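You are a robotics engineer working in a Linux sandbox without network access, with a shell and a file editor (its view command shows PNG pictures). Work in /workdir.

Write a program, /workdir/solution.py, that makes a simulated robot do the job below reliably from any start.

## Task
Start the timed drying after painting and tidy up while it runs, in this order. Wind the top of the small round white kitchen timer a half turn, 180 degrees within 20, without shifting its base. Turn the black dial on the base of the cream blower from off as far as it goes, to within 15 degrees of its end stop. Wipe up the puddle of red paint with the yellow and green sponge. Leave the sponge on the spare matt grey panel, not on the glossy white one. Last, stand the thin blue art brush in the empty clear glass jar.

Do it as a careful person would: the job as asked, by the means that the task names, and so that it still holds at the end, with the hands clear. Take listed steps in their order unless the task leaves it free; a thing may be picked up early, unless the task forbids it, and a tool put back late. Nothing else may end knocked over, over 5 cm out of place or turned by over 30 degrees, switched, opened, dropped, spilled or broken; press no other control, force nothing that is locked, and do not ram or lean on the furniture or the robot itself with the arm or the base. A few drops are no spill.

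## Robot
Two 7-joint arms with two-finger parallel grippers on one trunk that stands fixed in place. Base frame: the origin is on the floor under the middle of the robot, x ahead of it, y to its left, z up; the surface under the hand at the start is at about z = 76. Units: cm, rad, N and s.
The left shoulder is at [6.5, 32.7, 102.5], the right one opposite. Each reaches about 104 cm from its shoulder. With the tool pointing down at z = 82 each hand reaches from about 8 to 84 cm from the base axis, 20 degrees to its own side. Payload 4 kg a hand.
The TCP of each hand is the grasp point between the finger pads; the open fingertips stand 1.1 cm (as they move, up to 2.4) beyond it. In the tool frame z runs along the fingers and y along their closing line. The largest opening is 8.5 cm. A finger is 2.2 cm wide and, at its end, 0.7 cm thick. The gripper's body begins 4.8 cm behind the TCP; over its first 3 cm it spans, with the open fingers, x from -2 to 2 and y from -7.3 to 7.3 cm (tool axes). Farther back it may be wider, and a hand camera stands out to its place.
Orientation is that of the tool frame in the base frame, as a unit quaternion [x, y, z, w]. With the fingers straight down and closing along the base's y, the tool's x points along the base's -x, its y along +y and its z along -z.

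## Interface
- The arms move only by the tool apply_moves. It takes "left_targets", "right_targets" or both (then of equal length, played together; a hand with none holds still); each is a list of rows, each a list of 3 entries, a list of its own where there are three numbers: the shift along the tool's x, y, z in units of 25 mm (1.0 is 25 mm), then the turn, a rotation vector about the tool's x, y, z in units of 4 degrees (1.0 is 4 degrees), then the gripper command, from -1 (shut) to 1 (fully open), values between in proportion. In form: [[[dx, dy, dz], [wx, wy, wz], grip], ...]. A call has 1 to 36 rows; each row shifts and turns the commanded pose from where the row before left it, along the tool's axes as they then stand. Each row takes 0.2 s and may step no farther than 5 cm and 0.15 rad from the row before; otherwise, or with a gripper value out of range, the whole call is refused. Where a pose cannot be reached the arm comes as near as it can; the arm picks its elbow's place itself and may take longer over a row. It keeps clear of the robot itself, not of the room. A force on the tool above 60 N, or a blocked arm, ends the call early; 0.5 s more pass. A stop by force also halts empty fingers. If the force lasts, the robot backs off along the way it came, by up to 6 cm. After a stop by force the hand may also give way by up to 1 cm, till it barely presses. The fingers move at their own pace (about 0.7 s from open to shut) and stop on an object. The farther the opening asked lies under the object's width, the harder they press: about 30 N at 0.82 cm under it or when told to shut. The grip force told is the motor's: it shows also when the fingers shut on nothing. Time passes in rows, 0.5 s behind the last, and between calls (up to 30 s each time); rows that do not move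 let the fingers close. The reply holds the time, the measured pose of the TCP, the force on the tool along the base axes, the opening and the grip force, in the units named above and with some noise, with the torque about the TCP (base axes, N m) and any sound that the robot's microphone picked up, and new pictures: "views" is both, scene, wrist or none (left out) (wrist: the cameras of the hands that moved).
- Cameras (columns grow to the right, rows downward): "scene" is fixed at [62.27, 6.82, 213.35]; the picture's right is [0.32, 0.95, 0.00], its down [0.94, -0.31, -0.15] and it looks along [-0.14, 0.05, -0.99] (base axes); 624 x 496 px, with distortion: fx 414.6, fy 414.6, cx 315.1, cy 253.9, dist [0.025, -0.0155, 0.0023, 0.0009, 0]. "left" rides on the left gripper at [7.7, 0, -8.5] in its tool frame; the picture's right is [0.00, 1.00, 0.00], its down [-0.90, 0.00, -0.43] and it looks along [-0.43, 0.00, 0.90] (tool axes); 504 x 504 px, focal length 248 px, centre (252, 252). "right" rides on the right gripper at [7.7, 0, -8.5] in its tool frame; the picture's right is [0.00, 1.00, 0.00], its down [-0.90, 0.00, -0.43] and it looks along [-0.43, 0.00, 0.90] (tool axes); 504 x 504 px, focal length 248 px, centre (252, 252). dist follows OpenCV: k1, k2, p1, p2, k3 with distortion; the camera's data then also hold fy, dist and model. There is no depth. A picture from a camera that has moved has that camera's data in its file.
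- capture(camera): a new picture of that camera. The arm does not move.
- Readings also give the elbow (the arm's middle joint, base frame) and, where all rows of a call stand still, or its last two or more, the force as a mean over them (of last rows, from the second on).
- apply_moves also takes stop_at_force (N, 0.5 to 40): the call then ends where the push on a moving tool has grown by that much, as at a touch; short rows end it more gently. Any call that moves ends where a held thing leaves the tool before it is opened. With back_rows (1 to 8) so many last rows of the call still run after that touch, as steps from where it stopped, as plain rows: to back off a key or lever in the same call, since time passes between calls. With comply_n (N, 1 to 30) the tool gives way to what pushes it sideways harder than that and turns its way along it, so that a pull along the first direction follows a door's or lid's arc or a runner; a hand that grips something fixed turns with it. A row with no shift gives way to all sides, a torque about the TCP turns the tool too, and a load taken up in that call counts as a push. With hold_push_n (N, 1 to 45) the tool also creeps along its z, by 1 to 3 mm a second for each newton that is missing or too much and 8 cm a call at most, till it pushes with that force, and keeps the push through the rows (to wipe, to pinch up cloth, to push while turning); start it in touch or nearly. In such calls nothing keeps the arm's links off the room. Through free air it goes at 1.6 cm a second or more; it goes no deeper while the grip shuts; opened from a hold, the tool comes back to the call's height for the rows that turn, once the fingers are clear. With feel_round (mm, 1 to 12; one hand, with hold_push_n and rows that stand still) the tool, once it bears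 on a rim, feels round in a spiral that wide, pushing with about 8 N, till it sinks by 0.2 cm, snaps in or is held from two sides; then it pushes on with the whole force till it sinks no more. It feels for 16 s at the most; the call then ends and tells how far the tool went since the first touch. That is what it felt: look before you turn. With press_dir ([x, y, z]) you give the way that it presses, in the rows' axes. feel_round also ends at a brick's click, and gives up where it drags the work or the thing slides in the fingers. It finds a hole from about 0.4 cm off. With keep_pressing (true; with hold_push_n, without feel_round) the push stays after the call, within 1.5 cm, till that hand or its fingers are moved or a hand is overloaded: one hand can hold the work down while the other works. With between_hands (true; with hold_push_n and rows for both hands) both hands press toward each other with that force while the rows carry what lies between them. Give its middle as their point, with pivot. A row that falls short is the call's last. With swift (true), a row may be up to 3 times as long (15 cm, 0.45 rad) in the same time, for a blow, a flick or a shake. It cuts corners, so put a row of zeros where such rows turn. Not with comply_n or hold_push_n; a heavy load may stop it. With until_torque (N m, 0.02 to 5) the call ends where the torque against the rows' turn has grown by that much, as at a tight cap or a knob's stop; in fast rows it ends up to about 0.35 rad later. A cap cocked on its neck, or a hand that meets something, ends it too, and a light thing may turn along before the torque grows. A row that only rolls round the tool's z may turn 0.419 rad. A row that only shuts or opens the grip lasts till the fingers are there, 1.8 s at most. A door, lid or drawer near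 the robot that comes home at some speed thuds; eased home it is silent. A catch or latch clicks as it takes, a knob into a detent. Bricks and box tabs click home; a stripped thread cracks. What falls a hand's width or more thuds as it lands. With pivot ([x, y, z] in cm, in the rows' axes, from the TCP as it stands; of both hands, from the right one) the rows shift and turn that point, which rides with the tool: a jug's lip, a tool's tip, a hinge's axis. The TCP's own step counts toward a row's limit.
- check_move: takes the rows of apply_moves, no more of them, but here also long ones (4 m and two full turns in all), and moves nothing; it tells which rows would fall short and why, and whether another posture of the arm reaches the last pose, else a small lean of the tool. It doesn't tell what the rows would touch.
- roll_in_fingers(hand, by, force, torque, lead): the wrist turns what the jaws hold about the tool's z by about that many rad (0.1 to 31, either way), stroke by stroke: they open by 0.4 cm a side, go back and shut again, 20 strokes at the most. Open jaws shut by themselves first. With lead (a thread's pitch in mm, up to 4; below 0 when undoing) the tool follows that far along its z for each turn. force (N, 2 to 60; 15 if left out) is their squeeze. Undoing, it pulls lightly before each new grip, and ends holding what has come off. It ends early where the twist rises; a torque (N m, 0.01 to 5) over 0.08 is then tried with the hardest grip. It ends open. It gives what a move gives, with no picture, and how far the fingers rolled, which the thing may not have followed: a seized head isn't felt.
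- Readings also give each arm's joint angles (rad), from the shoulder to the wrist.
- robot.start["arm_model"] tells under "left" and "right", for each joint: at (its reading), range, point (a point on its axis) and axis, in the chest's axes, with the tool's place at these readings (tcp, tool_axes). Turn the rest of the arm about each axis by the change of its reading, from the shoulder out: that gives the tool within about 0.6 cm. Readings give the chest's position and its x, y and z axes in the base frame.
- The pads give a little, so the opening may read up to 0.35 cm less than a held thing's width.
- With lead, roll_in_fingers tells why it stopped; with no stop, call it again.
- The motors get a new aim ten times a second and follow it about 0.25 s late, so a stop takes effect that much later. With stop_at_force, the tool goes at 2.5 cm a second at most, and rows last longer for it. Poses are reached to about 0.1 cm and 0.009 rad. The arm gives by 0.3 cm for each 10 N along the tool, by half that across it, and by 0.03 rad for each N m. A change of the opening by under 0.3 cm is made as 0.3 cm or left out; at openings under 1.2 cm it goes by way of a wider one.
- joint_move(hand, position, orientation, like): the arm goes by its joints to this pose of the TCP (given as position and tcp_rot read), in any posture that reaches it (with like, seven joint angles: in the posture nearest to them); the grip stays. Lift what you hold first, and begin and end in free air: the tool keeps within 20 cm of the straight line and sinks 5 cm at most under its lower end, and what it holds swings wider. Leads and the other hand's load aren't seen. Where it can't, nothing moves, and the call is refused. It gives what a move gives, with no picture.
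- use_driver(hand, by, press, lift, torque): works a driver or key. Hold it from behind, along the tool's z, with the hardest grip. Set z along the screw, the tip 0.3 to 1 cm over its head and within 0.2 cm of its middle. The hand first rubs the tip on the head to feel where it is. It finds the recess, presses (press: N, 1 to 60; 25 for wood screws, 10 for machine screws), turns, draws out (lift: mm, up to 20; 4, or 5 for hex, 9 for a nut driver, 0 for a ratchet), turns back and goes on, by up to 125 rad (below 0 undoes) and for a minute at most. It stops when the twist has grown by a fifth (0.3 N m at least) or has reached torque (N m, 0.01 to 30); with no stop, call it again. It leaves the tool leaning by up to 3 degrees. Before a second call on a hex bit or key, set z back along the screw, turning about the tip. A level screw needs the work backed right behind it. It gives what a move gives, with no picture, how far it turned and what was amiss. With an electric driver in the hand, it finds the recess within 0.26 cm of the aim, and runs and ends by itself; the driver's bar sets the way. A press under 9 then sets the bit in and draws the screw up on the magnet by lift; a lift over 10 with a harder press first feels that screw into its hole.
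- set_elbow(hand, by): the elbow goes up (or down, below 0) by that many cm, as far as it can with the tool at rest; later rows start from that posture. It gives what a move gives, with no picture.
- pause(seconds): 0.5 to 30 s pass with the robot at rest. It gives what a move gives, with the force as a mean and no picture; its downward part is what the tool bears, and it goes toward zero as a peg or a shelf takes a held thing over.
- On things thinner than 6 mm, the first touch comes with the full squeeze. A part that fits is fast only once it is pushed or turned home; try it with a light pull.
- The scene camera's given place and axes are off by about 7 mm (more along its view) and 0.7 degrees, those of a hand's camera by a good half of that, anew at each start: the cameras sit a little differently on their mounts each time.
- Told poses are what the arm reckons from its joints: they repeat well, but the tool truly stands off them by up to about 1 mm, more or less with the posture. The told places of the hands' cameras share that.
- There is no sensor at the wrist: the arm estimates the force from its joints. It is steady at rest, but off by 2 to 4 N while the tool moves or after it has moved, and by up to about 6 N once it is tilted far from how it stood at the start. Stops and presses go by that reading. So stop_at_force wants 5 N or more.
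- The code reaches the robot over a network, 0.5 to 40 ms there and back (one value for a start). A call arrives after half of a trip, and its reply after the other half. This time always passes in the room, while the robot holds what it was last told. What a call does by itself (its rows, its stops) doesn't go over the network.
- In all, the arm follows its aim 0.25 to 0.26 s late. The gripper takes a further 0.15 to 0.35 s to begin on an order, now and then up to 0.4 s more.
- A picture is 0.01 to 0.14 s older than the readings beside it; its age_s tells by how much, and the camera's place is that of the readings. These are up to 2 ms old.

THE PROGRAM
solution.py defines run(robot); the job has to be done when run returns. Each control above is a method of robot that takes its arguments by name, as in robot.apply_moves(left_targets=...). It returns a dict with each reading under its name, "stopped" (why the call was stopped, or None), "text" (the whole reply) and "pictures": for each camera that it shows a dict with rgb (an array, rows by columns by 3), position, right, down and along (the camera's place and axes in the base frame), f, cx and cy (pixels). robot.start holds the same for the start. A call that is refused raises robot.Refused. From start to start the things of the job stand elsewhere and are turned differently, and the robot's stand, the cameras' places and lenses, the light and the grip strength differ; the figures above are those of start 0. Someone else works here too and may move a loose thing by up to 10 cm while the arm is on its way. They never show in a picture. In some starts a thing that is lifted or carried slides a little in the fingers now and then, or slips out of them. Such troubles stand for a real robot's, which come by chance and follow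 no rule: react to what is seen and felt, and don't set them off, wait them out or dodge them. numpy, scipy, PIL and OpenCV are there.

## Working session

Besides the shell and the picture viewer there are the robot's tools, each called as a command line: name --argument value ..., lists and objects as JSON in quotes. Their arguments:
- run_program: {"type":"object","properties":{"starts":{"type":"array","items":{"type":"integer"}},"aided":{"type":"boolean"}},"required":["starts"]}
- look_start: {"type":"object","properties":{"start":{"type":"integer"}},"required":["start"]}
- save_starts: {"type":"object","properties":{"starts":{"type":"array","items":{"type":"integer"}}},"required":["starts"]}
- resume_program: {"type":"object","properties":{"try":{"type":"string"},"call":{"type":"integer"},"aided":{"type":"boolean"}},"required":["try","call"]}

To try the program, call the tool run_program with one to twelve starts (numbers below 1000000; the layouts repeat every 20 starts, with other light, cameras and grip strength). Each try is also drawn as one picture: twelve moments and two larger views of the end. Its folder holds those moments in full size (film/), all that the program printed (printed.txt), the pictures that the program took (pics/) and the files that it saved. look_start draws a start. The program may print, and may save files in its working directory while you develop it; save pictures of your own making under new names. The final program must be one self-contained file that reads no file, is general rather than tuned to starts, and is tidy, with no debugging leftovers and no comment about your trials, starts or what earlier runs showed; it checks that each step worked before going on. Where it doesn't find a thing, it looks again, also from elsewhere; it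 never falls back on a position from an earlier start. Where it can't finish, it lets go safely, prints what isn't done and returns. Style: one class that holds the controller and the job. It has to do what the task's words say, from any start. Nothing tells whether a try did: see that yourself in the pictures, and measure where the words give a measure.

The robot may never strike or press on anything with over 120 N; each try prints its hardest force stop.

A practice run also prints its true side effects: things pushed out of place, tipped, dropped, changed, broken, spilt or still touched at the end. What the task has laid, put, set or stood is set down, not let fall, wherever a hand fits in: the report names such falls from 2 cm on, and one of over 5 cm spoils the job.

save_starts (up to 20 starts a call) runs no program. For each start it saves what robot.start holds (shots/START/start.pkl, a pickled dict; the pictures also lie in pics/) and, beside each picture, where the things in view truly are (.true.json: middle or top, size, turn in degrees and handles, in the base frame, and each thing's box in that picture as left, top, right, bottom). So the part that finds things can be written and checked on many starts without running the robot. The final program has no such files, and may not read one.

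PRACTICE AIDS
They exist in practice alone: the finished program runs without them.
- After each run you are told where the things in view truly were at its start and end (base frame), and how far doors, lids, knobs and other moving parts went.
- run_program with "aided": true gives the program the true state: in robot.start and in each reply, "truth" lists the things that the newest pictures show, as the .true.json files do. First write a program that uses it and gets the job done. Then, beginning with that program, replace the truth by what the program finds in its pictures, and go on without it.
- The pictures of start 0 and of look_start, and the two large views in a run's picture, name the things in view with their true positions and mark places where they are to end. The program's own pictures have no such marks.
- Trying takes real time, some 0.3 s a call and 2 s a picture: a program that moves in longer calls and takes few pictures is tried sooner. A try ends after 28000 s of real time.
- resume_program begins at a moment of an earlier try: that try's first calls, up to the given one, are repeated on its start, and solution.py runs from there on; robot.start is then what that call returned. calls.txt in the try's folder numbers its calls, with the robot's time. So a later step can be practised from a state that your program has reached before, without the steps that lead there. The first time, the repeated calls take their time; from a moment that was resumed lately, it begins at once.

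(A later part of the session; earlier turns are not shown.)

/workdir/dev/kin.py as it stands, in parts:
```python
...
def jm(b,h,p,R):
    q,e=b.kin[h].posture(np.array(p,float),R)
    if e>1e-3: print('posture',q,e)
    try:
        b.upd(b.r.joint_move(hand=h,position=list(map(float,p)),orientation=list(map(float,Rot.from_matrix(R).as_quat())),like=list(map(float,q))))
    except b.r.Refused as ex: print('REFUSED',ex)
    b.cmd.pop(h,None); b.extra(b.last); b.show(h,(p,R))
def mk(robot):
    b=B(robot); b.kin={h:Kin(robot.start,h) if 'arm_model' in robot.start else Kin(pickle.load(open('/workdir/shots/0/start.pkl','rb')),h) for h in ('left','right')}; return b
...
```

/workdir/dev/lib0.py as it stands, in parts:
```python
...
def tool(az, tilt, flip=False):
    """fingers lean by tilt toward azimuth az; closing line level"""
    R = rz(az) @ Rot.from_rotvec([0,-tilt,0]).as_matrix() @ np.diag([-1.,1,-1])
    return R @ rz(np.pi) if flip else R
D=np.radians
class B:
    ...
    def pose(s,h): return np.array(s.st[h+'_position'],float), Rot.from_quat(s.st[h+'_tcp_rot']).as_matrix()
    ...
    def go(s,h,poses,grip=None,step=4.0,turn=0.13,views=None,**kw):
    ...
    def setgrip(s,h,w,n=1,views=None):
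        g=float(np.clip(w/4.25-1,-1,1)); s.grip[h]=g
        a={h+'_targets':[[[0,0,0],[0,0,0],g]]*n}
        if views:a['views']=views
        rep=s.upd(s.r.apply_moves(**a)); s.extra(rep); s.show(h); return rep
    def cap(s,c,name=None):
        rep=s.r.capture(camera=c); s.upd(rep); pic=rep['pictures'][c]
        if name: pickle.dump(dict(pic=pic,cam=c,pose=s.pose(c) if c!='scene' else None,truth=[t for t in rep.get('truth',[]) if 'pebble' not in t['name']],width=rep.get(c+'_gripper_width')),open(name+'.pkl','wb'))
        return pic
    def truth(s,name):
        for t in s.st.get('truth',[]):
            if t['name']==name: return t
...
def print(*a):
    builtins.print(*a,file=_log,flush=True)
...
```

View /workdir/tmp/v.png

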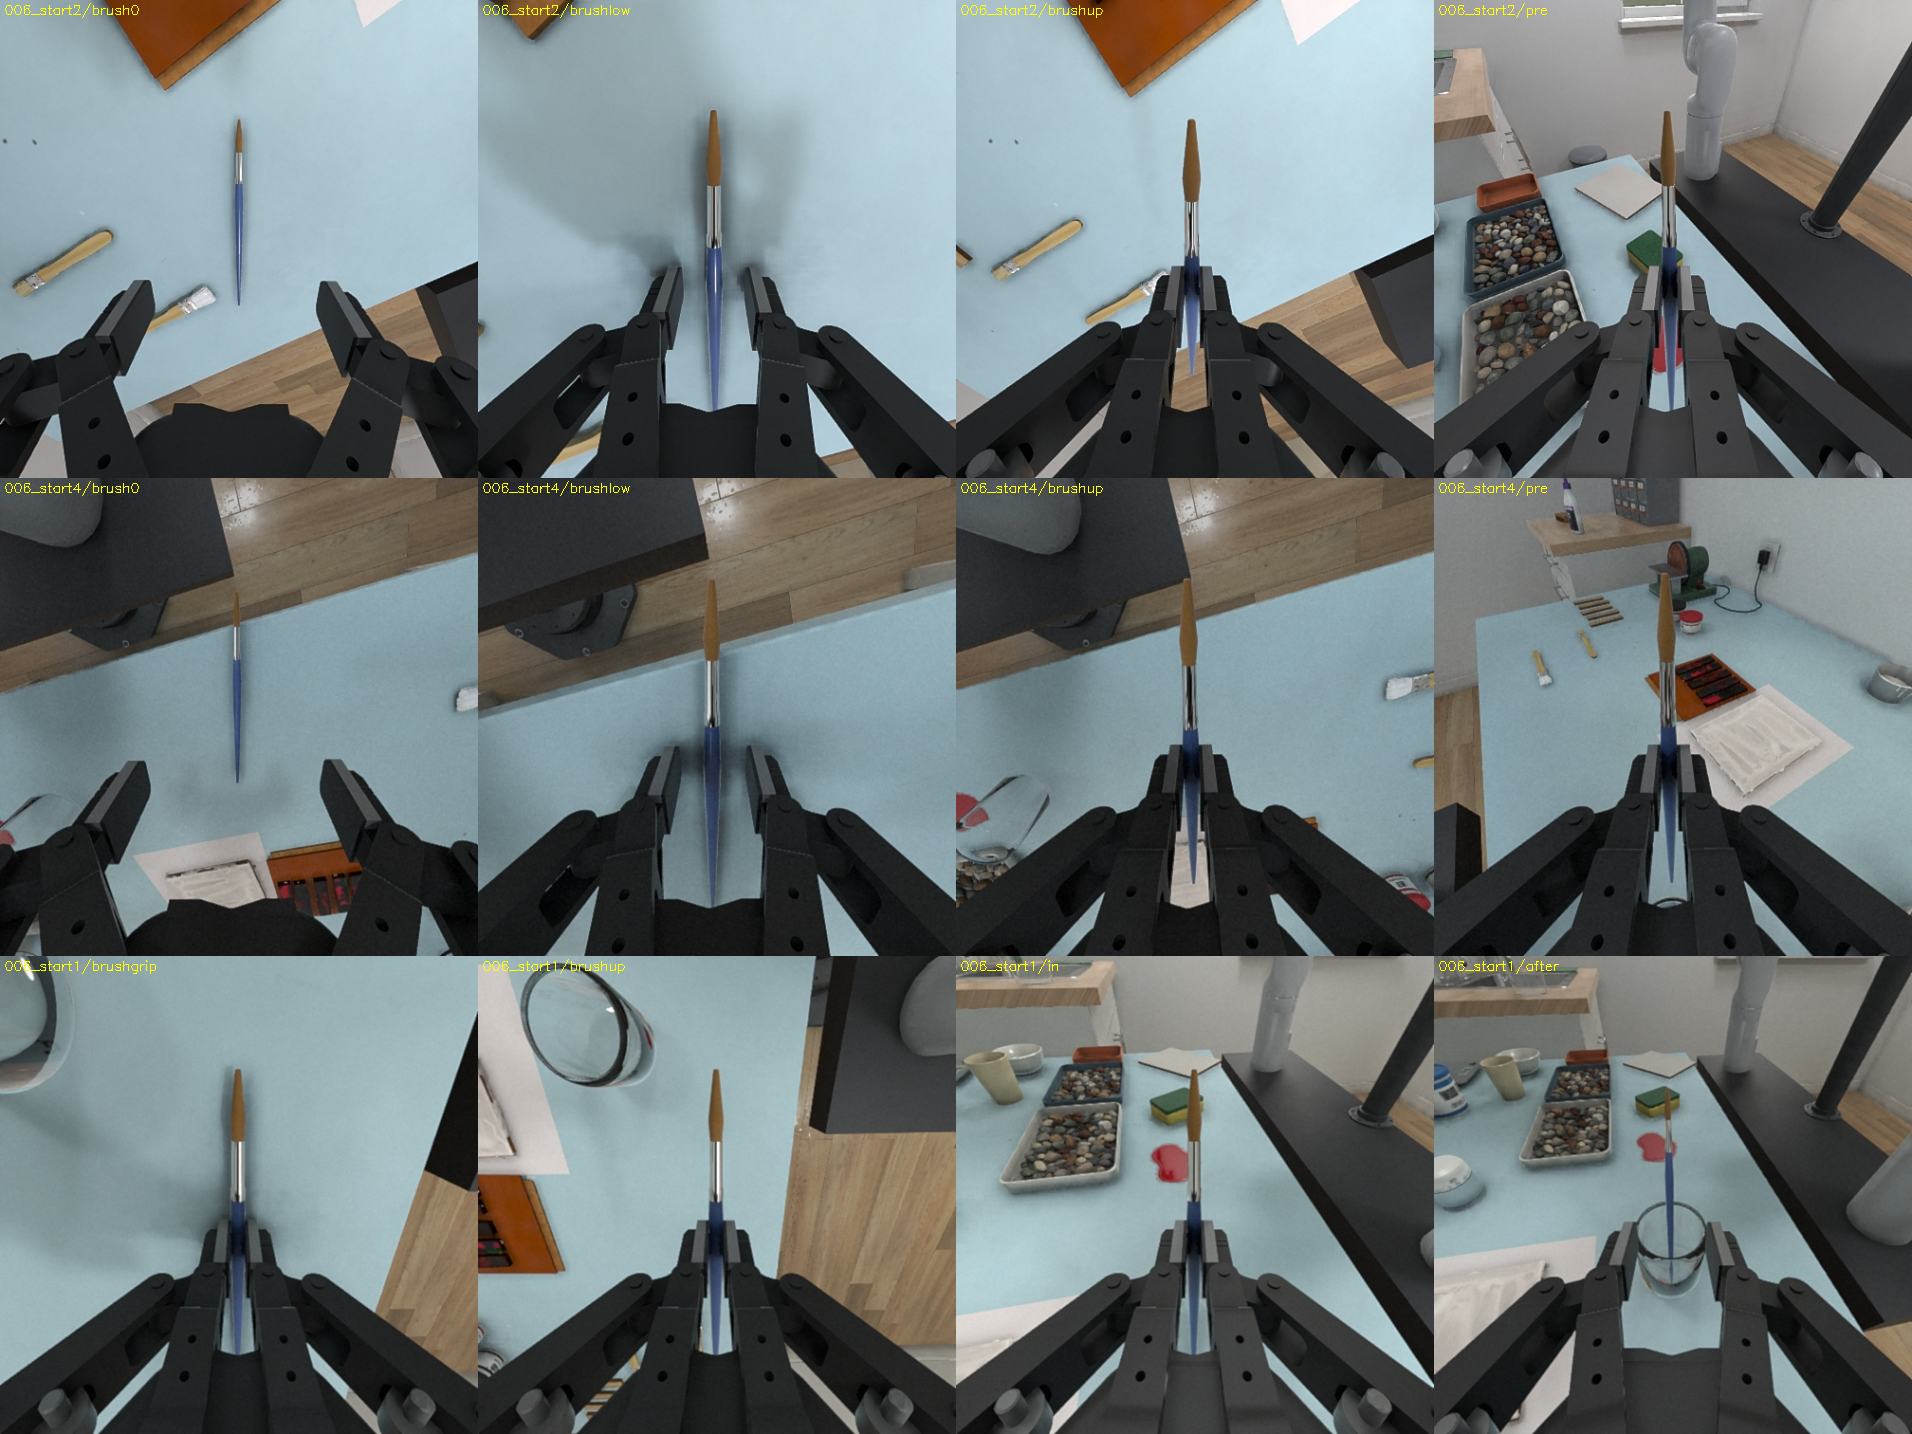

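```bash
cd /workdir && cat > dev/e1.py <<'E'
def inhand(b,h,tag=''):
    t=b.truth('art brush'); p,R=b.pose(h)
    if t: print('   INHAND',tag,b.st['clock'],R.T@(np.array(t['centre'])-p),t['yaw'],t['tilt'],'el',np.degrees(np.arcsin(R[2,0])).round(),b.st[h+'_gripper_width'],b.st[h+'_grasp_force'])
def run(robot):
    b=mk(robot); h='left'
    F=tool(0,0,True)
    jm(b,'right',(42,-36,112),F)
    jm(b,h,(42,36,112),F); b.cap(h)
    for L,z in ((14,78.4),(18,78.4),(12,78.4),(14,78.1),(15.5,78.4)):
        t=b.truth('art brush'); C=np.array(t['centre']); yaw=D(t['yaw']); a=np.array([np.cos(yaw),np.sin(yaw),0])
        G=C+(L-11.25)*a; R=tool(yaw,0,True); G[2]=z
        jm(b,h,G+(0,0,10),R); b.setgrip(h,3)
        b.go(h,[(G+(0,0,2),R),(G,R)],step=2); b.cap(h)
        b.setgrip(h,0); inhand(b,h,'grip L=%s z=%s F=%s'%(L,z,b.st[h+'_ft_force']))
        for k in (1,3,8,18):
            b.go(h,[(G+(0,0,k),R)]); inhand(b,h,'up%d'%k)
        Q=R@Rot.from_rotvec([0,D(-45),0]).as_matrix()
        if Q[2,0]<0: Q=R@Rot.from_rotvec([0,D(45),0]).as_matrix()
        b.go(h,[(G+(0,0,20),Q)]); inhand(b,h,'tilted')
        b.go(h,[(G+(0,0,18),R)]); inhand(b,h,'back')
        b.go(h,[(G+(5,-8,18),R),(G+(0,0,18),R)]); inhand(b,h,'side')
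        b.go(h,[(G+(0,0,0.1),R)],step=2); b.setgrip(h,3); b.go(h,[(G+(0,0,10),R)]); b.cap(h)
E
cat dev/lib0.py dev/kin.py dev/e1.py > solution.py
```

```text
(no output)
```

run_program --starts '[2,4,1]' --aided true

```text
start 2: the program ran to its end; ended at 112 s after 83 calls; force stops 0; side effects: sponge was laid on the spill, not wiped over it; picture: runs/007_start2/film.png
truly, at the start (base frame, cm): dial middle [70.5, -8.1, 80.8], turned to 0.0 degrees (shut 0.0, open 355.0); blower dial middle [91.8, 5.9, 81.3], turned to -0.0 degrees (shut 0.0, open 100.0); sponge middle [33.1, -8.4, 77.6]; bare panel top [30.2, -33.2, 76.8], turned -160.0 degrees; art brush middle [40.6, 63.9, 76.5], turned -33.0 degrees; rinsing jar middle [44.6, 18.2, 80.7], turned 107.0 degrees; large long pebble middle [49.5, -10.8, 76.8], turned -49.0 degrees; large long pebble middle [49.2, -8.1, 76.8], turned 97.0 degrees; small veined angular pebble middle [49.8, -16.4, 76.8], turned 37.0 degrees; small long pebble middle [48.9, -17.4, 76.6], turned -97.0 degrees; round pebble middle [50.6, -9.9, 76.7], turned -37.0 degrees; large speckled angular pebble middle [50.0, -18.4, 77.0], turned 53.0 degrees; small angular pebble middle [51.2, -16.5, 76.7], turned -151.0 degrees; large angular pebble middle [50.8, -6.7, 77.0], turned 99.0 degrees; angular pebble middle [52.3, -10.7, 76.8], turned 97.0 degrees; large veined round pebble middle [52.3, -8.6, 76.9], turned 54.0 degrees
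truly, at the end (base frame, cm): dial middle [70.5, -8.1, 80.8], turned to 0.0 degrees (shut 0.0, open 355.0); blower dial middle [91.8, 5.9, 81.3], turned to -0.0 degrees (shut 0.0, open 100.0); sponge middle [33.1, -8.4, 77.6]; bare panel top [30.2, -33.2, 76.8], turned -160.0 degrees; art brush middle [40.9, 64.1, 76.5], turned -33.0 degrees; rinsing jar middle [44.6, 18.2, 80.7], turned 107.0 degrees; glue brush middle [35.0, 80.0, 76.4], turned -90.0 degrees; painted board middle [65.5, 53.6, 76.4], turned -91.0 degrees; red-blotched slat middle [68.3, 59.1, 77.2], turned -88.0 degrees; pink-and-green slat middle [68.2, 56.1, 77.2], turned -90.0 degrees; paint brush middle [48.5, 84.9, 76.4], turned 88.0 degrees; red-streaked slat middle [68.2, 52.8, 77.2], turned -92.0 degrees; blue-dabbed slat middle [68.1, 49.5, 77.2], turned -91.0 degrees; red-tipped slat middle [67.7, 46.8, 77.2], turned -92.0 degrees; glued panel middle [65.7, 35.7, 76.4], turned -88.0 degrees; paper sheet middle [65.0, 35.0, 76.0], its own corners [[50.2, 45.5, 76.0], [50.2, 24.5, 76.1], [79.9, 24.5, 76.1], [79.9, 45.5, 76.0]], 100% lying open
truly, parts that move: dial turns from 0 (shut) to 355 (open) degrees: 0 at the start, 0 to 0 on the way, 0 at the end; blower dial turns from 0 (shut) to 100 (open) degrees: -0 at the start, -0 to -0 on the way, -0 at the end

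start 4: the program ran to its end; ended at 121 s after 83 calls; force stops 1, the hardest at 60 N; side effects: sponge was laid on the spill, not wiped over it; picture: runs/007_start4/film.png
truly, at the start (base frame, cm): dial middle [69.1, -12.0, 80.8], turned to 0.0 degrees (shut 0.0, open 355.0); blower dial middle [91.8, 0.9, 81.3], turned to -0.0 degrees (shut 0.0, open 100.0); sponge middle [36.5, -15.5, 77.6]; bare panel top [36.2, -37.8, 76.8], turned 169.0 degrees; art brush middle [29.1, 43.1, 76.5], turned 165.0 degrees; rinsing jar middle [38.1, 13.7, 80.7], turned 90.0 degrees; large long pebble middle [49.5, -15.8, 76.8], turned -49.0 degrees; large long pebble middle [49.2, -13.1, 76.8], turned 97.0 degrees; round pebble middle [50.6, -14.9, 76.7], turned -37.0 degrees; small veined angular pebble middle [49.8, -21.4, 76.8], turned 37.0 degrees; large angular pebble middle [50.7, -11.7, 77.0], turned 99.0 degrees; large speckled angular pebble middle [50.0, -23.4, 77.0], turned 53.0 degrees; angular pebble middle [52.3, -15.7, 76.8], turned 97.0 degrees; large veined round pebble middle [52.3, -13.6, 76.9], turned 54.0 degrees; speckled round pebble middle [49.7, -9.6, 76.8], turned -159.0 degrees; small angular pebble middle [51.2, -21.5, 76.7], turned -151.0 degrees
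truly, at the end (base frame, cm): dial middle [69.1, -12.0, 80.8], turned to 0.0 degrees (shut 0.0, open 355.0); blower dial middle [91.8, 0.9, 81.3], turned to -0.0 degrees (shut 0.0, open 100.0); sponge middle [36.5, -15.5, 77.6]; bare panel top [36.2, -37.8, 76.8], turned 169.0 degrees; art brush middle [30.9, 50.7, 76.5], turned 147.0 degrees; rinsing jar middle [38.1, 13.7, 80.7], turned 90.0 degrees; glue brush middle [35.0, 75.0, 76.4], turned -90.0 degrees; round pebble middle [49.3, -33.6, 76.7], turned -23.0 degrees; round pebble middle [49.4, -38.0, 76.7], turned -12.0 degrees; bare panel middle [36.2, -37.8, 76.4], turned 171.0 degrees; small veined chipped pebble middle [49.3, -36.3, 76.6], turned 115.0 degrees; round pebble middle [49.4, -39.8, 76.7], turned 66.0 degrees; long pebble middle [50.2, -34.9, 76.7], turned 79.0 degrees; angular pebble middle [50.8, -36.8, 76.9], turned -129.0 degrees; veined angular pebble middle [50.9, -39.0, 76.9], turned 114.0 degrees; veined angular pebble middle [52.0, -34.9, 77.0], turned 94.0 degrees
truly, parts that move: dial turns from 0 (shut) to 355 (open) degrees: 0 at the start, 0 to 0 on the way, 0 at the end; blower dial turns from 0 (shut) to 100 (open) degrees: -0 at the start, -0 to -0 on the way, -0 at the end

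start 1: the program ran to its end; ended at 119 s after 83 calls; force stops 0; side effects: sponge was laid on the spill, not wiped over it; picture: runs/007_start1/film.png
truly, at the start (base frame, cm): dial middle [72.1, 17.5, 80.8], turned to 0.0 degrees (shut 0.0, open 355.0); blower dial middle [91.8, 10.9, 81.3], turned to -0.0 degrees (shut 0.0, open 100.0); sponge middle [36.5, -5.8, 77.6]; bare panel top [32.2, -34.1, 76.8], turned -138.0 degrees; art brush middle [30.8, 50.6, 76.5], turned -91.0 degrees; rinsing jar middle [40.5, 36.3, 80.7], turned 165.0 degrees; large long pebble middle [49.5, -5.8, 76.8], turned -49.0 degrees; large long pebble middle [49.2, -3.1, 76.8], turned 97.0 degrees; round pebble middle [50.6, -4.9, 76.7], turned -37.0 degrees; large angular pebble middle [50.8, -1.7, 77.0], turned 99.0 degrees; small veined angular pebble middle [49.8, -11.4, 76.8], turned 37.0 degrees; angular pebble middle [52.3, -5.7, 76.8], turned 97.0 degrees; large veined round pebble middle [52.3, -3.6, 76.9], turned 54.0 degrees; large speckled angular pebble middle [50.0, -13.4, 77.0], turned 53.0 degrees; speckled round pebble middle [49.7, 0.4, 76.8], turned -159.0 degrees; small angular pebble middle [51.2, -11.5, 76.7], turned -151.0 degrees
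truly, at the end (base frame, cm): dial middle [72.1, 17.5, 80.8], turned to 0.0 degrees (shut 0.0, open 355.0); blower dial middle [91.8, 10.9, 81.3], turned to -0.0 degrees (shut 0.0, open 100.0); sponge middle [36.5, -5.8, 77.6]; bare panel top [32.2, -34.1, 76.8], turned -138.0 degrees; art brush middle [30.7, 50.7, 76.5], turned -91.0 degrees; rinsing jar middle [40.5, 36.3, 80.7], turned 165.0 degrees; round pebble middle [49.4, -29.8, 76.7], turned 66.0 degrees; small long pebble middle [50.7, -30.6, 76.6], turned -165.0 degrees; round pebble middle [49.4, -28.0, 76.7], turned -12.0 degrees; veined angular pebble middle [50.9, -29.0, 76.9], turned 114.0 degrees; bare panel middle [32.2, -34.1, 76.4], turned -136.0 degrees; paper sheet middle [65.0, 40.0, 76.0], its own corners [[50.2, 50.5, 76.0], [50.2, 29.5, 76.1], [79.9, 29.5, 76.1], [79.9, 50.5, 76.0]], 100% lying open; round pebble middle [52.3, -30.0, 76.8], turned 47.0 degrees; angular pebble middle [50.8, -26.8, 76.9], turned -129.0 degrees; small veined chipped pebble middle [49.3, -26.3, 76.6], turned 115.0 degrees; angular pebble middle [52.2, -28.6, 76.8], turned -104.0 degrees
truly, parts that move: dial turns from 0 (shut) to 355 (open) degrees: 0 at the start, 0 to 0 on the way, 0 at the end; blower dial turns from 0 (shut) to 100 (open) degrees: -0 at the start, -0 to -0 on the way, -0 at the end
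```

```bash
cd /workdir && for s in 2 4 1; do echo == $s; grep -E "INHAND|STOP|REF|heard" runs/007_start$s/log.txt | sed 's/   INHAND //' | awk '/^grip/{printf "\n%s\n   ",$0;next} {gsub(/\[ */,"[");printf "%s | ",$0}' | cut -c1-520; done
```

```text
== 2

grip L=14 z=78.4 F=[-1.2, 0.7, 1.0] 24.3 [-2.74  0.    1.91] -33.0 1 el -0.0 0.93 22.0
   up1 25.0 [-2.75 -0.03  1.89] -33.0 1 el -0.0 0.93 21.8 | up3 25.7 [-2.75  0.01  1.93] -33.0 1 el -0.0 0.93 21.8 | up8 26.6 [-2.74  0.04  1.87] -33.0 1 el 0.0 0.93 21.4 | up18 27.8 [-2.76 -0.03  1.95] -33.0 1 el 0.0 0.93 22.3 | tilted 29.7 [-2.68 -0.05  1.93] -33.0 45 el 45.0 0.93 22.3 | back 31.8 [-2.75  0.01  1.92] -33.0 1 el 0.0 0.93 21.8 | side 33.5 [-2.66 -0.01  1.89] -33.0 1 el 0.0 0.93 21.5 | 
grip L=18 z=78.4 F=[-1.8, -0.1, 0.9] 43.1 [-6.7  -0.03  1.94] -33.0 0 el -0.0 0.72 22.1
   up1 43.8 [-6.75 -0.03  1.97] -33.0 0 el -0.0 0.72 21.8 | up3 44.5 [-6.64 -0.01  1.92] -33.0 0 el -0.0 0.72 22.3 | up8 45.4 [-6.7   0.01  1.95] -33.0 0 el -0.0 0.72 21.4 | up18 46.5 [-6.71 -0.05  1.98] -33.0 0 el -0.0 0.72 21.8 | tilted 48.4 [-6.7  -0.05  1.93] -33.0 45 el 45.0 0.72 22.4 | back 50.3 [-6.64 -0.01  1.91] -33.0 0 el -0.0 0.72 21.9 | side 52.0 [-6.75 -0.05  1.97] -33.0 1 el -0.0 0.72 21.6 | 
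grip L=12 z=78.4 F=[-1.8, -1.2, 1.9] 61.6 [-0.76 -0.02  1.9 ] -33.0 3 el -0.0 0.87 21.9
   up1 62.3 [-0.73 -0.05  1.92] -33.0 3 el -0.0 0.87 21.8 | up3 63.0 [-0.73 -0.06  1.97] -33.0 3 el -0.0 0.87 22.0 | up8 64.0 [-0.76 -0.06  1.91] -33.0 3 el -0.0 0.87 22.0 | up18 65.0 [-0.72 -0.04  1.93] -33.0 3 el -0.0 0.87 22.0 | tilted 67.0 [-0.71 -0.01  1.98] -33.0 45 el 45.0 0.87 21.9 | back 69.0 [-0.63  0.01  1.89] -33.0 2 el -0.0 0.87 21.8 | side 70.7 [-0.69 -0.02  1.95] -33.0 2 el -0.0 0.87 22.2 | 
grip L=14 z=78.1 F=[-3.2, -1.7, 9.8] 80.1 [-2.81 -0.06  1.9 ] -33.0 1 el -0.0 0.93 22.1
   up1 80.8 [-2.75  0.    1.92] -33.0 1 el 0.0 0.93 21.9 | up3 81.5 [-2.77  0.01  1.97] -33.0 1 el 0.0 0.93 21.2 | up8 82.4 [-2.81  0.02  1.95] -33.0 1 el 0.0 0.93 21.2 | up18 83.5 [-2.83 -0.05  1.89] -33.0 1 el 0.0 0.93 21.3 | tilted 85.4 [-2.78 -0.05  1.9 ] -33.0 45 el 45.0 0.93 21.8 | back 87.3 [-2.8   0.04  1.96] -33.0 1 el -0.0 0.93 21.8 | side 89.0 [-2.78 -0.04  1.96] -33.0 0 el 0.0 0.93 21.9 | 
grip L=15.5 z=78.4 F=[-2.1, 0.3, 0.6] 98.3 [-4.19 -0.01  1.9 ] -33.0 1 el 0.0 0.87 21.8
   up1 99.0 [-4.25 -0.02  1.9 ] -33.0 1 el 0.0 0.87 21.5 | up3 99.8 [-4.22 -0.03  1.9 ] -33.0 1 el 0.0 0.87 21.9 | up8 100.7 [-4.27 -0.06  1.86] -33.0 1 el 0.0 0.87 21.8 | up18 101.8 [-4.26 -0.08  1.9 ] -33.0 1 el 0.0 0.87 21.7 | tilted 103.7 [-4.28  0.03  1.94] -33.0 45 el 45.0 0.87 21.6 | back 105.6 [-4.23 -0.03  1.9 ] -33.0 1 el 0.0 0.87 22.4 | side 107.3 [-4.18 -0.04  1.89] -33.0 0 el 0.0 0.87 21.4 | 
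== 4

grip L=14 z=78.4 F=[-0.8, 1.3, -0.9] 29.0 [-2.81  7.87  1.93] 145.0 18 el -0.0 0.0 19.6
   up1 29.8 [-2.85  7.91  2.89] 145.0 18 el -0.0 0.0 19.0 | up3 30.5 [-2.86  7.93  4.96] 145.0 18 el -0.0 0.0 19.8 | up8 31.4 [-2.8   7.9   9.87] 145.0 18 el -0.0 0.0 20.0 | up18 32.6 [-2.78  7.89 19.93] 145.0 18 el -0.0 0.0 19.6 | tilted 34.5 [-17.5    7.87  13.52] 145.0 18 el 45.0 0.0 20.3 | back 36.4 [-2.86  7.94 19.86] 145.0 18 el -0.0 0.0 19.9 | side 38.2 [-2.89  8.   19.9 ] 145.0 18 el -0.0 0.0 19.3 | 
grip L=18 z=78.4 F=[0.6, 0.1, 0.0] 49.9 [-6.75 -0.01  1.92] 146.0 18 el -0.0 0.72 25.2
   up1 50.6 [-6.75  0.02  1.91] 146.0 18 el -0.0 0.72 25.6 | up3 51.4 [-6.78  0.03  1.91] 146.0 18 el 0.0 0.72 25.2 | up8 52.3 [-6.74  0.03  1.99] 146.0 18 el 0.0 0.72 25.9 | up18 53.4 [-6.7   0.01  1.91] 146.0 18 el -0.0 0.72 25.2 | tilted 55.5 [-6.74  0.1   1.95] 146.0 47 el 45.0 0.72 25.8 | back 57.5 [-6.76  0.01  1.91] 146.0 18 el -0.0 0.72 25.2 | side 59.2 [-6.78  0.01  2.01] 146.0 18 el -0.0 0.72 25.4 | 
grip L=12 z=78.4 F=[-0.4, 2.0, 0.4] 69.0 [-0.69  0.03  1.93] 146.0 19 el 0.0 0.88 26.1
   up1 69.8 [-0.66 -0.02  1.97] 146.0 19 el -0.0 0.88 26.1 | up3 70.5 [-0.7   0.01  1.99] 146.0 19 el 0.0 0.88 8.1 | up8 71.4 [-0.63  0.    1.93] 146.0 19 el 0.0 0.88 26.0 | up18 72.6 [-0.67  0.05  1.98] 146.0 19 el -0.0 0.88 26.2 | tilted 74.5 [-0.58  0.01  1.89] 147.0 48 el 45.0 0.88 25.2 | back 76.4 [-0.54 -0.01  1.92] 146.0 17 el -0.0 0.88 25.5 | side 78.2 [-0.59 -0.02  1.91] 146.0 17 el -0.0 0.88 25.9 | 
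grip L=14 z=78.1 F=[-1.0, -1.4, 11.2] 87.8 [-2.72 -0.01  1.93] 147.0 23 el 0.0 0.92 25.6
   up1 88.5 [-2.73 -0.02  1.94] 147.0 23 el 0.0 0.92 25.9 | up3 89.3 [-2.74  0.    1.99] 147.0 23 el 0.0 0.92 25.6 | up8 90.2 [-2.74  0.02  1.98] 147.0 23 el 0.0 0.92 26.0 | up18 91.3 [-2.8   0.03  1.99] 147.0 23 el 0.0 0.92 25.6 | tilted 93.2 [-2.75 -0.    1.98] 147.0 49 el 45.0 0.92 25.7 | back 95.3 [-2.71 -0.05  2.  ] 147.0 23 el 0.0 0.92 25.8 | side 97.2 [-2.77  0.01  1.96] 147.0 23 el 0.0 0.92 25.8 | STOP stopped in row 9 (left hand): the force on the tool passed its limit at 60 N (the readings are from after 
grip L=15.5 z=78.4 F=[-2.4, 0.0, 0.6] 106.9 [-4.2  -0.05  1.94] 147.0 17 el -0.0 0.88 25.8
   up1 107.6 [-4.2  -0.05  1.91] 147.0 17 el -0.0 0.88 25.6 | up3 108.4 [-4.21 -0.07  2.  ] 147.0 17 el -0.0 0.88 25.9 | up8 109.3 [-4.17 -0.05  1.98] 147.0 17 el -0.0 0.88 25.7 | up18 110.4 [-4.19  0.02  2.01] 147.0 17 el -0.0 0.88 26.3 | tilted 112.5 [-4.18  0.01  1.93] 148.0 47 el 45.0 0.88 25.8 | back 114.4 [-4.17  0.    2.01] 147.0 17 el -0.0 0.88 25.7 | side 116.3 [-4.19 -0.04  2.  ] 147.0 17 el -0.0 0.88 25.9 | 
== 1

grip L=14 z=78.4 F=[-0.8, 0.3, 2.3] 28.1 [-2.79  0.01  1.94] -91.0 1 el -0.0 0.93 41.4
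   up1 28.8 [-2.83  0.01  1.92] -91.0 1 el -0.0 0.93 40.5 | up3 29.6 [-2.79  0.03  1.92] -91.0 1 el -0.0 0.93 41.0 | up8 30.5 [-2.78 -0.02  1.94] -91.0 1 el -0.0 0.93 40.6 | up18 31.6 [-2.82 -0.01  1.96] -91.0 1 el 0.0 0.93 40.5 | tilted 33.7 [-2.79  0.07  1.97] -92.0 45 el 45.0 0.93 40.5 | back 35.6 [-2.78 -0.03  1.99] -91.0 1 el -0.0 0.93 40.7 | side 37.4 [-2.81  0.02  2.  ] -91.0 1 el -0.0 0.93 40.3 | 
grip L=18 z=78.4 F=[0.5, 0.2, 1.6] 47.2 [-6.83 -0.1   1.9 ] -91.0 0 el 0.0 0.7 40.5
   up1 48.0 [-6.86 -0.01  1.94] -91.0 0 el 0.0 0.7 40.6 | up3 48.7 [-6.8  -0.09  1.91] -91.0 0 el 0.0 0.7 39.9 | up8 49.8 [-6.85 -0.06  1.91] -91.0 0 el 0.0 0.7 40.5 | up18 50.9 [-6.85  0.    1.88] -91.0 0 el 0.0 0.7 40.3 | tilted 52.8 [-6.91  0.05  1.92] -91.0 45 el 45.0 0.7 40.0 | back 54.8 [-6.79 -0.03  1.88] -91.0 0 el 0.0 0.7 40.6 | side 56.5 [-6.84 -0.01  1.87] -91.0 0 el 0.0 0.7 40.4 | 
grip L=12 z=78.4 F=[0.2, -0.3, 3.0] 66.4 [-0.78  0.02  1.91] -91.0 1 el 0.0 0.89 40.1
   up1 67.1 [-0.72 -0.02  1.91] -91.0 1 el 0.0 0.89 40.7 | up3 67.8 [-0.71 -0.01  1.98] -91.0 1 el 0.0 0.89 40.6 | up8 68.8 [-0.79  0.04  1.96] -91.0 1 el 0.0 0.89 41.0 | up18 69.9 [-0.74 -0.01  1.9 ] -91.0 1 el 0.0 0.89 40.9 | tilted 71.9 [-0.71  0.05  1.92] -91.0 45 el 45.0 0.89 40.4 | back 73.8 [-0.71 -0.04  1.95] -91.0 1 el 0.0 0.89 40.2 | side 75.5 [-0.79 -0.01  1.87] -91.0 1 el 0.0 0.89 41.2 | 
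grip L=14 z=78.1 F=[-0.9, -1.0, 11.4] 85.6 [-2.62  0.02  1.91] -91.0 1 el -0.0 0.93 40.4
   up1 86.3 [-2.68  0.    1.93] -91.0 1 el 0.0 0.93 40.5 | up3 87.1 [-2.63  0.04  1.93] -91.0 1 el -0.0 0.93 41.0 | up8 88.0 [-2.7  -0.02  2.13] -91.0 4 el -0.0 0.93 6.7 | up18 89.2 [-2.58 -0.02  2.1 ] -91.0 3 el -0.0 0.93 40.9 | tilted 91.2 [-2.39 -0.04  2.09] -91.0 48 el 45.0 0.93 40.8 | back 93.1 [-2.47  0.04  2.07] -91.0 3 el -0.0 0.93 41.0 | side 94.9 [-2.43  0.04  2.04] -91.0 3 el -0.0 0.93 41.1 | 
grip L=15.5 z=78.4 F=[-0.9, -0.4, 0.9] 104.7 [-4.27 -0.01  1.9 ] -91.0 1 el 0.0 0.89 41.0
   up1 105.5 [-4.26  0.01  1.89] -91.0 1 el -0.0 0.89 41.0 | up3 106.2 [-4.3  -0.05  1.9 ] -91.0 1 el -0.0 0.89 40.7 | up8 107.1 [-4.2  -0.04  1.95] -91.0 1 el -0.0 0.89 40.9 | up18 108.3 [-4.26 -0.03  1.92] -91.0 1 el -0.0 0.89 40.7 | tilted 110.2 [-4.35  0.04  1.92] -91.0 45 el 46.0 0.89 41.1 | back 112.2 [-4.32 -0.01  1.79] -90.0 1 el 0.0 0.89 40.9 | side 113.9 [-4.55  0.03  1.81] -90.0 1 el 0.0 0.85 41.1 | 
```

```bash
cd /workdir; ls; ls dev tmp runs | head -100; cat dev/lib0.py; cat dev/kin.py
```

```text
dev
pics
runs
shots
solution.py
start0
tmp
dev:
e1.py
kin.py
lib0.py

runs:
002_start0
003_start0
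004_start0
004_start10
005_start0
006_start1
006_start2
006_start3
006_start4
006_start5
006_start7
007_start1
007_start2
007_start4

tmp:
m0.png
m1.png
m2.png
m3.png
m4.png
mont.py
pk.py
summ.py
v.png
import numpy as np, cv2, pickle, time, os
from scipy.spatial.transform import Rotation as Rot
np.set_printoptions(precision=2, suppress=True, linewidth=160)
def rz(a): return Rot.from_rotvec([0,0,a]).as_matrix()
def tool(az, tilt, flip=False):
    """fingers lean by tilt toward azimuth az; closing line level"""
    R = rz(az) @ Rot.from_rotvec([0,-tilt,0]).as_matrix() @ np.diag([-1.,1,-1])
    return R @ rz(np.pi) if flip else R
D=np.radians
class B:
    def __init__(s, robot):
        s.r=robot; s.st=dict(robot.start); s.grip={'left':1.,'right':1.}; s.n=0; s.cmd={}
        for h in s.grip:
            s.grip[h]=float(np.clip(s.st[h+'_gripper_width']/4.25-1,-1,1))
    def upd(s,rep,tag=''):
        s.st.update(rep); s.last=rep
        return rep
    def pose(s,h): return np.array(s.st[h+'_position'],float), Rot.from_quat(s.st[h+'_tcp_rot']).as_matrix()
    def rows(s,h,poses,grip=None,step=4.0,turn=0.13,start=None):
        p,R=s.cmd.get(h) or s.pose(h); out=[]
        g=s.grip[h] if grip is None else grip
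        for q,Q in poses:
            q=np.array(q,float); Q=R if Q is None else Q
            w=Rot.from_matrix(R.T@Q).as_rotvec()
            n=max(1,int(np.ceil(max(np.linalg.norm(q-p)/step,np.linalg.norm(w)/turn))))
            d=(q-p)/n
            for i in range(n):
                out.append([list(map(float,R.T@d/2.5)),list(map(float,w/n/D(4))),float(g)])
                R=R@Rot.from_rotvec(w/n).as_matrix()
            p=q
        s.cmd[h]=(p,R)
        return out
    def go(s,h,poses,grip=None,step=4.0,turn=0.13,views=None,**kw):
        rows=s.rows(h,poses,grip,step,turn)
        if grip is not None: s.grip[h]=grip
        for i in range(0,len(rows),36):
            a={h+'_targets':rows[i:i+36]}
            if views and i+36>=len(rows): a['views']=views
            rep=s.upd(s.r.apply_moves(**a,**kw))
            s.extra(rep)
            if rep['stopped']: print('STOP',rep['stopped']); s.cmd.pop(h); break
        if any(k in kw for k in('hold_push_n','comply_n')): s.cmd.pop(h,None)
        s.show(h,poses[-1])
        return rep
    def extra(s,rep):
        for l in rep['text'].split('\n'):
            if not l.startswith(('left_','right_','chest','clock','left joints','right joints')): print('   TEXT',l)
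    def tr(s,*names):
        print('   TRUE',[(n,t.get('centre'),t.get('now',t.get('yaw')),t.get('tilt')) for n in names for t in [s.truth(n)] if t])
    def show(s,h,t=None):
        p,R=s.pose(h)
        e='' if t is None else f"err {np.array(t[0])-p} {0 if t[1] is None else np.degrees(Rot.from_matrix(R.T@t[1]).magnitude()):.1f}"
        print(f"t={s.st['clock']} {h} p={p} z={R[:,2]} {e} F={s.st[h+'_ft_force']} T={s.st[h+'_ft_torque']} w={s.st[h+'_gripper_width']} gf={s.st[h+'_grasp_force']} q={np.round(s.st[h+'_joint angles'],2)}")
    def setgrip(s,h,w,n=1,views=None):
        g=float(np.clip(w/4.25-1,-1,1)); s.grip[h]=g
        a={h+'_targets':[[[0,0,0],[0,0,0],g]]*n}
        if views:a['views']=views
        rep=s.upd(s.r.apply_moves(**a)); s.extra(rep); s.show(h); return rep
    def cap(s,c,name=None):
        rep=s.r.capture(camera=c); s.upd(rep); pic=rep['pictures'][c]
        if name: pickle.dump(dict(pic=pic,cam=c,pose=s.pose(c) if c!='scene' else None,truth=[t for t in rep.get('truth',[]) if 'pebble' not in t['name']],width=rep.get(c+'_gripper_width')),open(name+'.pkl','wb'))
        return pic
    def truth(s,name):
        for t in s.st.get('truth',[]):
            if t['name']==name: return t
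import builtins
_log=open('log.txt','a')
def print(*a):
    builtins.print(*a,file=_log,flush=True)
def ray(pic,u,v):
    d=np.array(pic['along'])+np.array(pic['right'])*(u-pic['cx'])/pic['f']+np.array(pic['down'])*(v-pic['cy'])/pic['f']
    return d
def onz(pic,u,v,z):
    d=ray(pic,u,v); o=np.array(pic['position']); return o+d*(z-o[2])/d[2]
def skew(a): return np.array([[0,-a[2],a[1]],[a[2],0,-a[0]],[-a[1],a[0],0.]])
class Kin:
    def __init__(s,start,h):
        m=start['arm_model'][h]; s.h=h
        C=np.array(start['chest axes'],float).T; o=np.array(start['chest position'],float)
        s.at=np.array(m['at']); s.lo,s.hi=np.array(m['range']).T
        s.pt=np.array(m['point'])@C.T+o; s.ax=np.array(m['axis'])@C.T; s.ax/=np.linalg.norm(s.ax,axis=1)[:,None]
        s.tcp=C@np.array(m['tcp'])+o; s.R=Rot.from_matrix(C@np.array(m['tool_axes']).T).as_matrix()
        s.K=[skew(a) for a in s.ax]; s.K2=[k@k for k in s.K]
        s.side=1 if h=='left' else -1
    def fk(s,q):
        R=np.eye(3); t=np.zeros(3); P=np.zeros((7,3)); A=np.zeros((7,3))
        for i in range(7):
            P[i]=R@s.pt[i]+t; A[i]=R@s.ax[i]; d=q[i]-s.at[i]
            R=R@(np.eye(3)+np.sin(d)*s.K[i]+(1-np.cos(d))*s.K2[i]); t=P[i]-R@s.pt[i]
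        return R@s.tcp+t,R@s.R,P,A
    def ik(s,p,R,q,pull=0.3,it=80):
        q=np.array(q,float)
        for k in range(it):
            tp,tR,P,A=s.fk(q)
            e=np.r_[(p-tp)/30,Rot.from_matrix(R@tR.T).as_rotvec()]
            J=np.vstack([np.cross(A,tp-P).T/30,A.T])
            Ji=J.T@np.linalg.inv(J@J.T+1e-3*np.eye(6))
            dq=Ji@e
            if k<it-15:
                g=-q*np.array([0,0,1,0,0.5,0,0.1])*pull; dq+=g-np.linalg.pinv(J)@(J@g)
            q=np.clip(q+dq/max(1,np.abs(dq).max()/0.3),s.lo+0.02,s.hi-0.02)
            if k>=it-15 and np.abs(e).max()<1e-4: break
        return q,np.abs(e).max()
    def posture(s,p,R):
        w=p-R[:,2]*31-s.pt[1]; az=np.arctan2(w[1],w[0]); best=None
        for q7 in (0,2,-2):
            q,e=s.ik(np.array(p,float),R,[-s.side*az,0.6,0,1.2,0,1.0,q7],it=40)
            c=e*100+np.abs(q[[2,4,6]]).sum()*0.01
            if best is None or c<best[0]: best=(c,q,e)
        return best[1],best[2]
def jm(b,h,p,R):
    q,e=b.kin[h].posture(np.array(p,float),R)
    if e>1e-3: print('posture',q,e)
    try:
        b.upd(b.r.joint_move(hand=h,position=list(map(float,p)),orientation=list(map(float,Rot.from_matrix(R).as_quat())),like=list(map(float,q))))
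    except b.r.Refused as ex: print('REFUSED',ex)
    b.cmd.pop(h,None); b.extra(b.last); b.show(h,(p,R))
def mk(robot):
    b=B(robot); b.kin={h:Kin(robot.start,h) if 'arm_model' in robot.start else Kin(pickle.load(open('/workdir/shots/0/start.pkl','rb')),h) for h in ('left','right')}; return b
def arc(p,R,c,ang,n):
    return [(c+rz(ang*k/n)@(p-c),rz(ang*k/n)@R) for k in range(1,n+1)]
```

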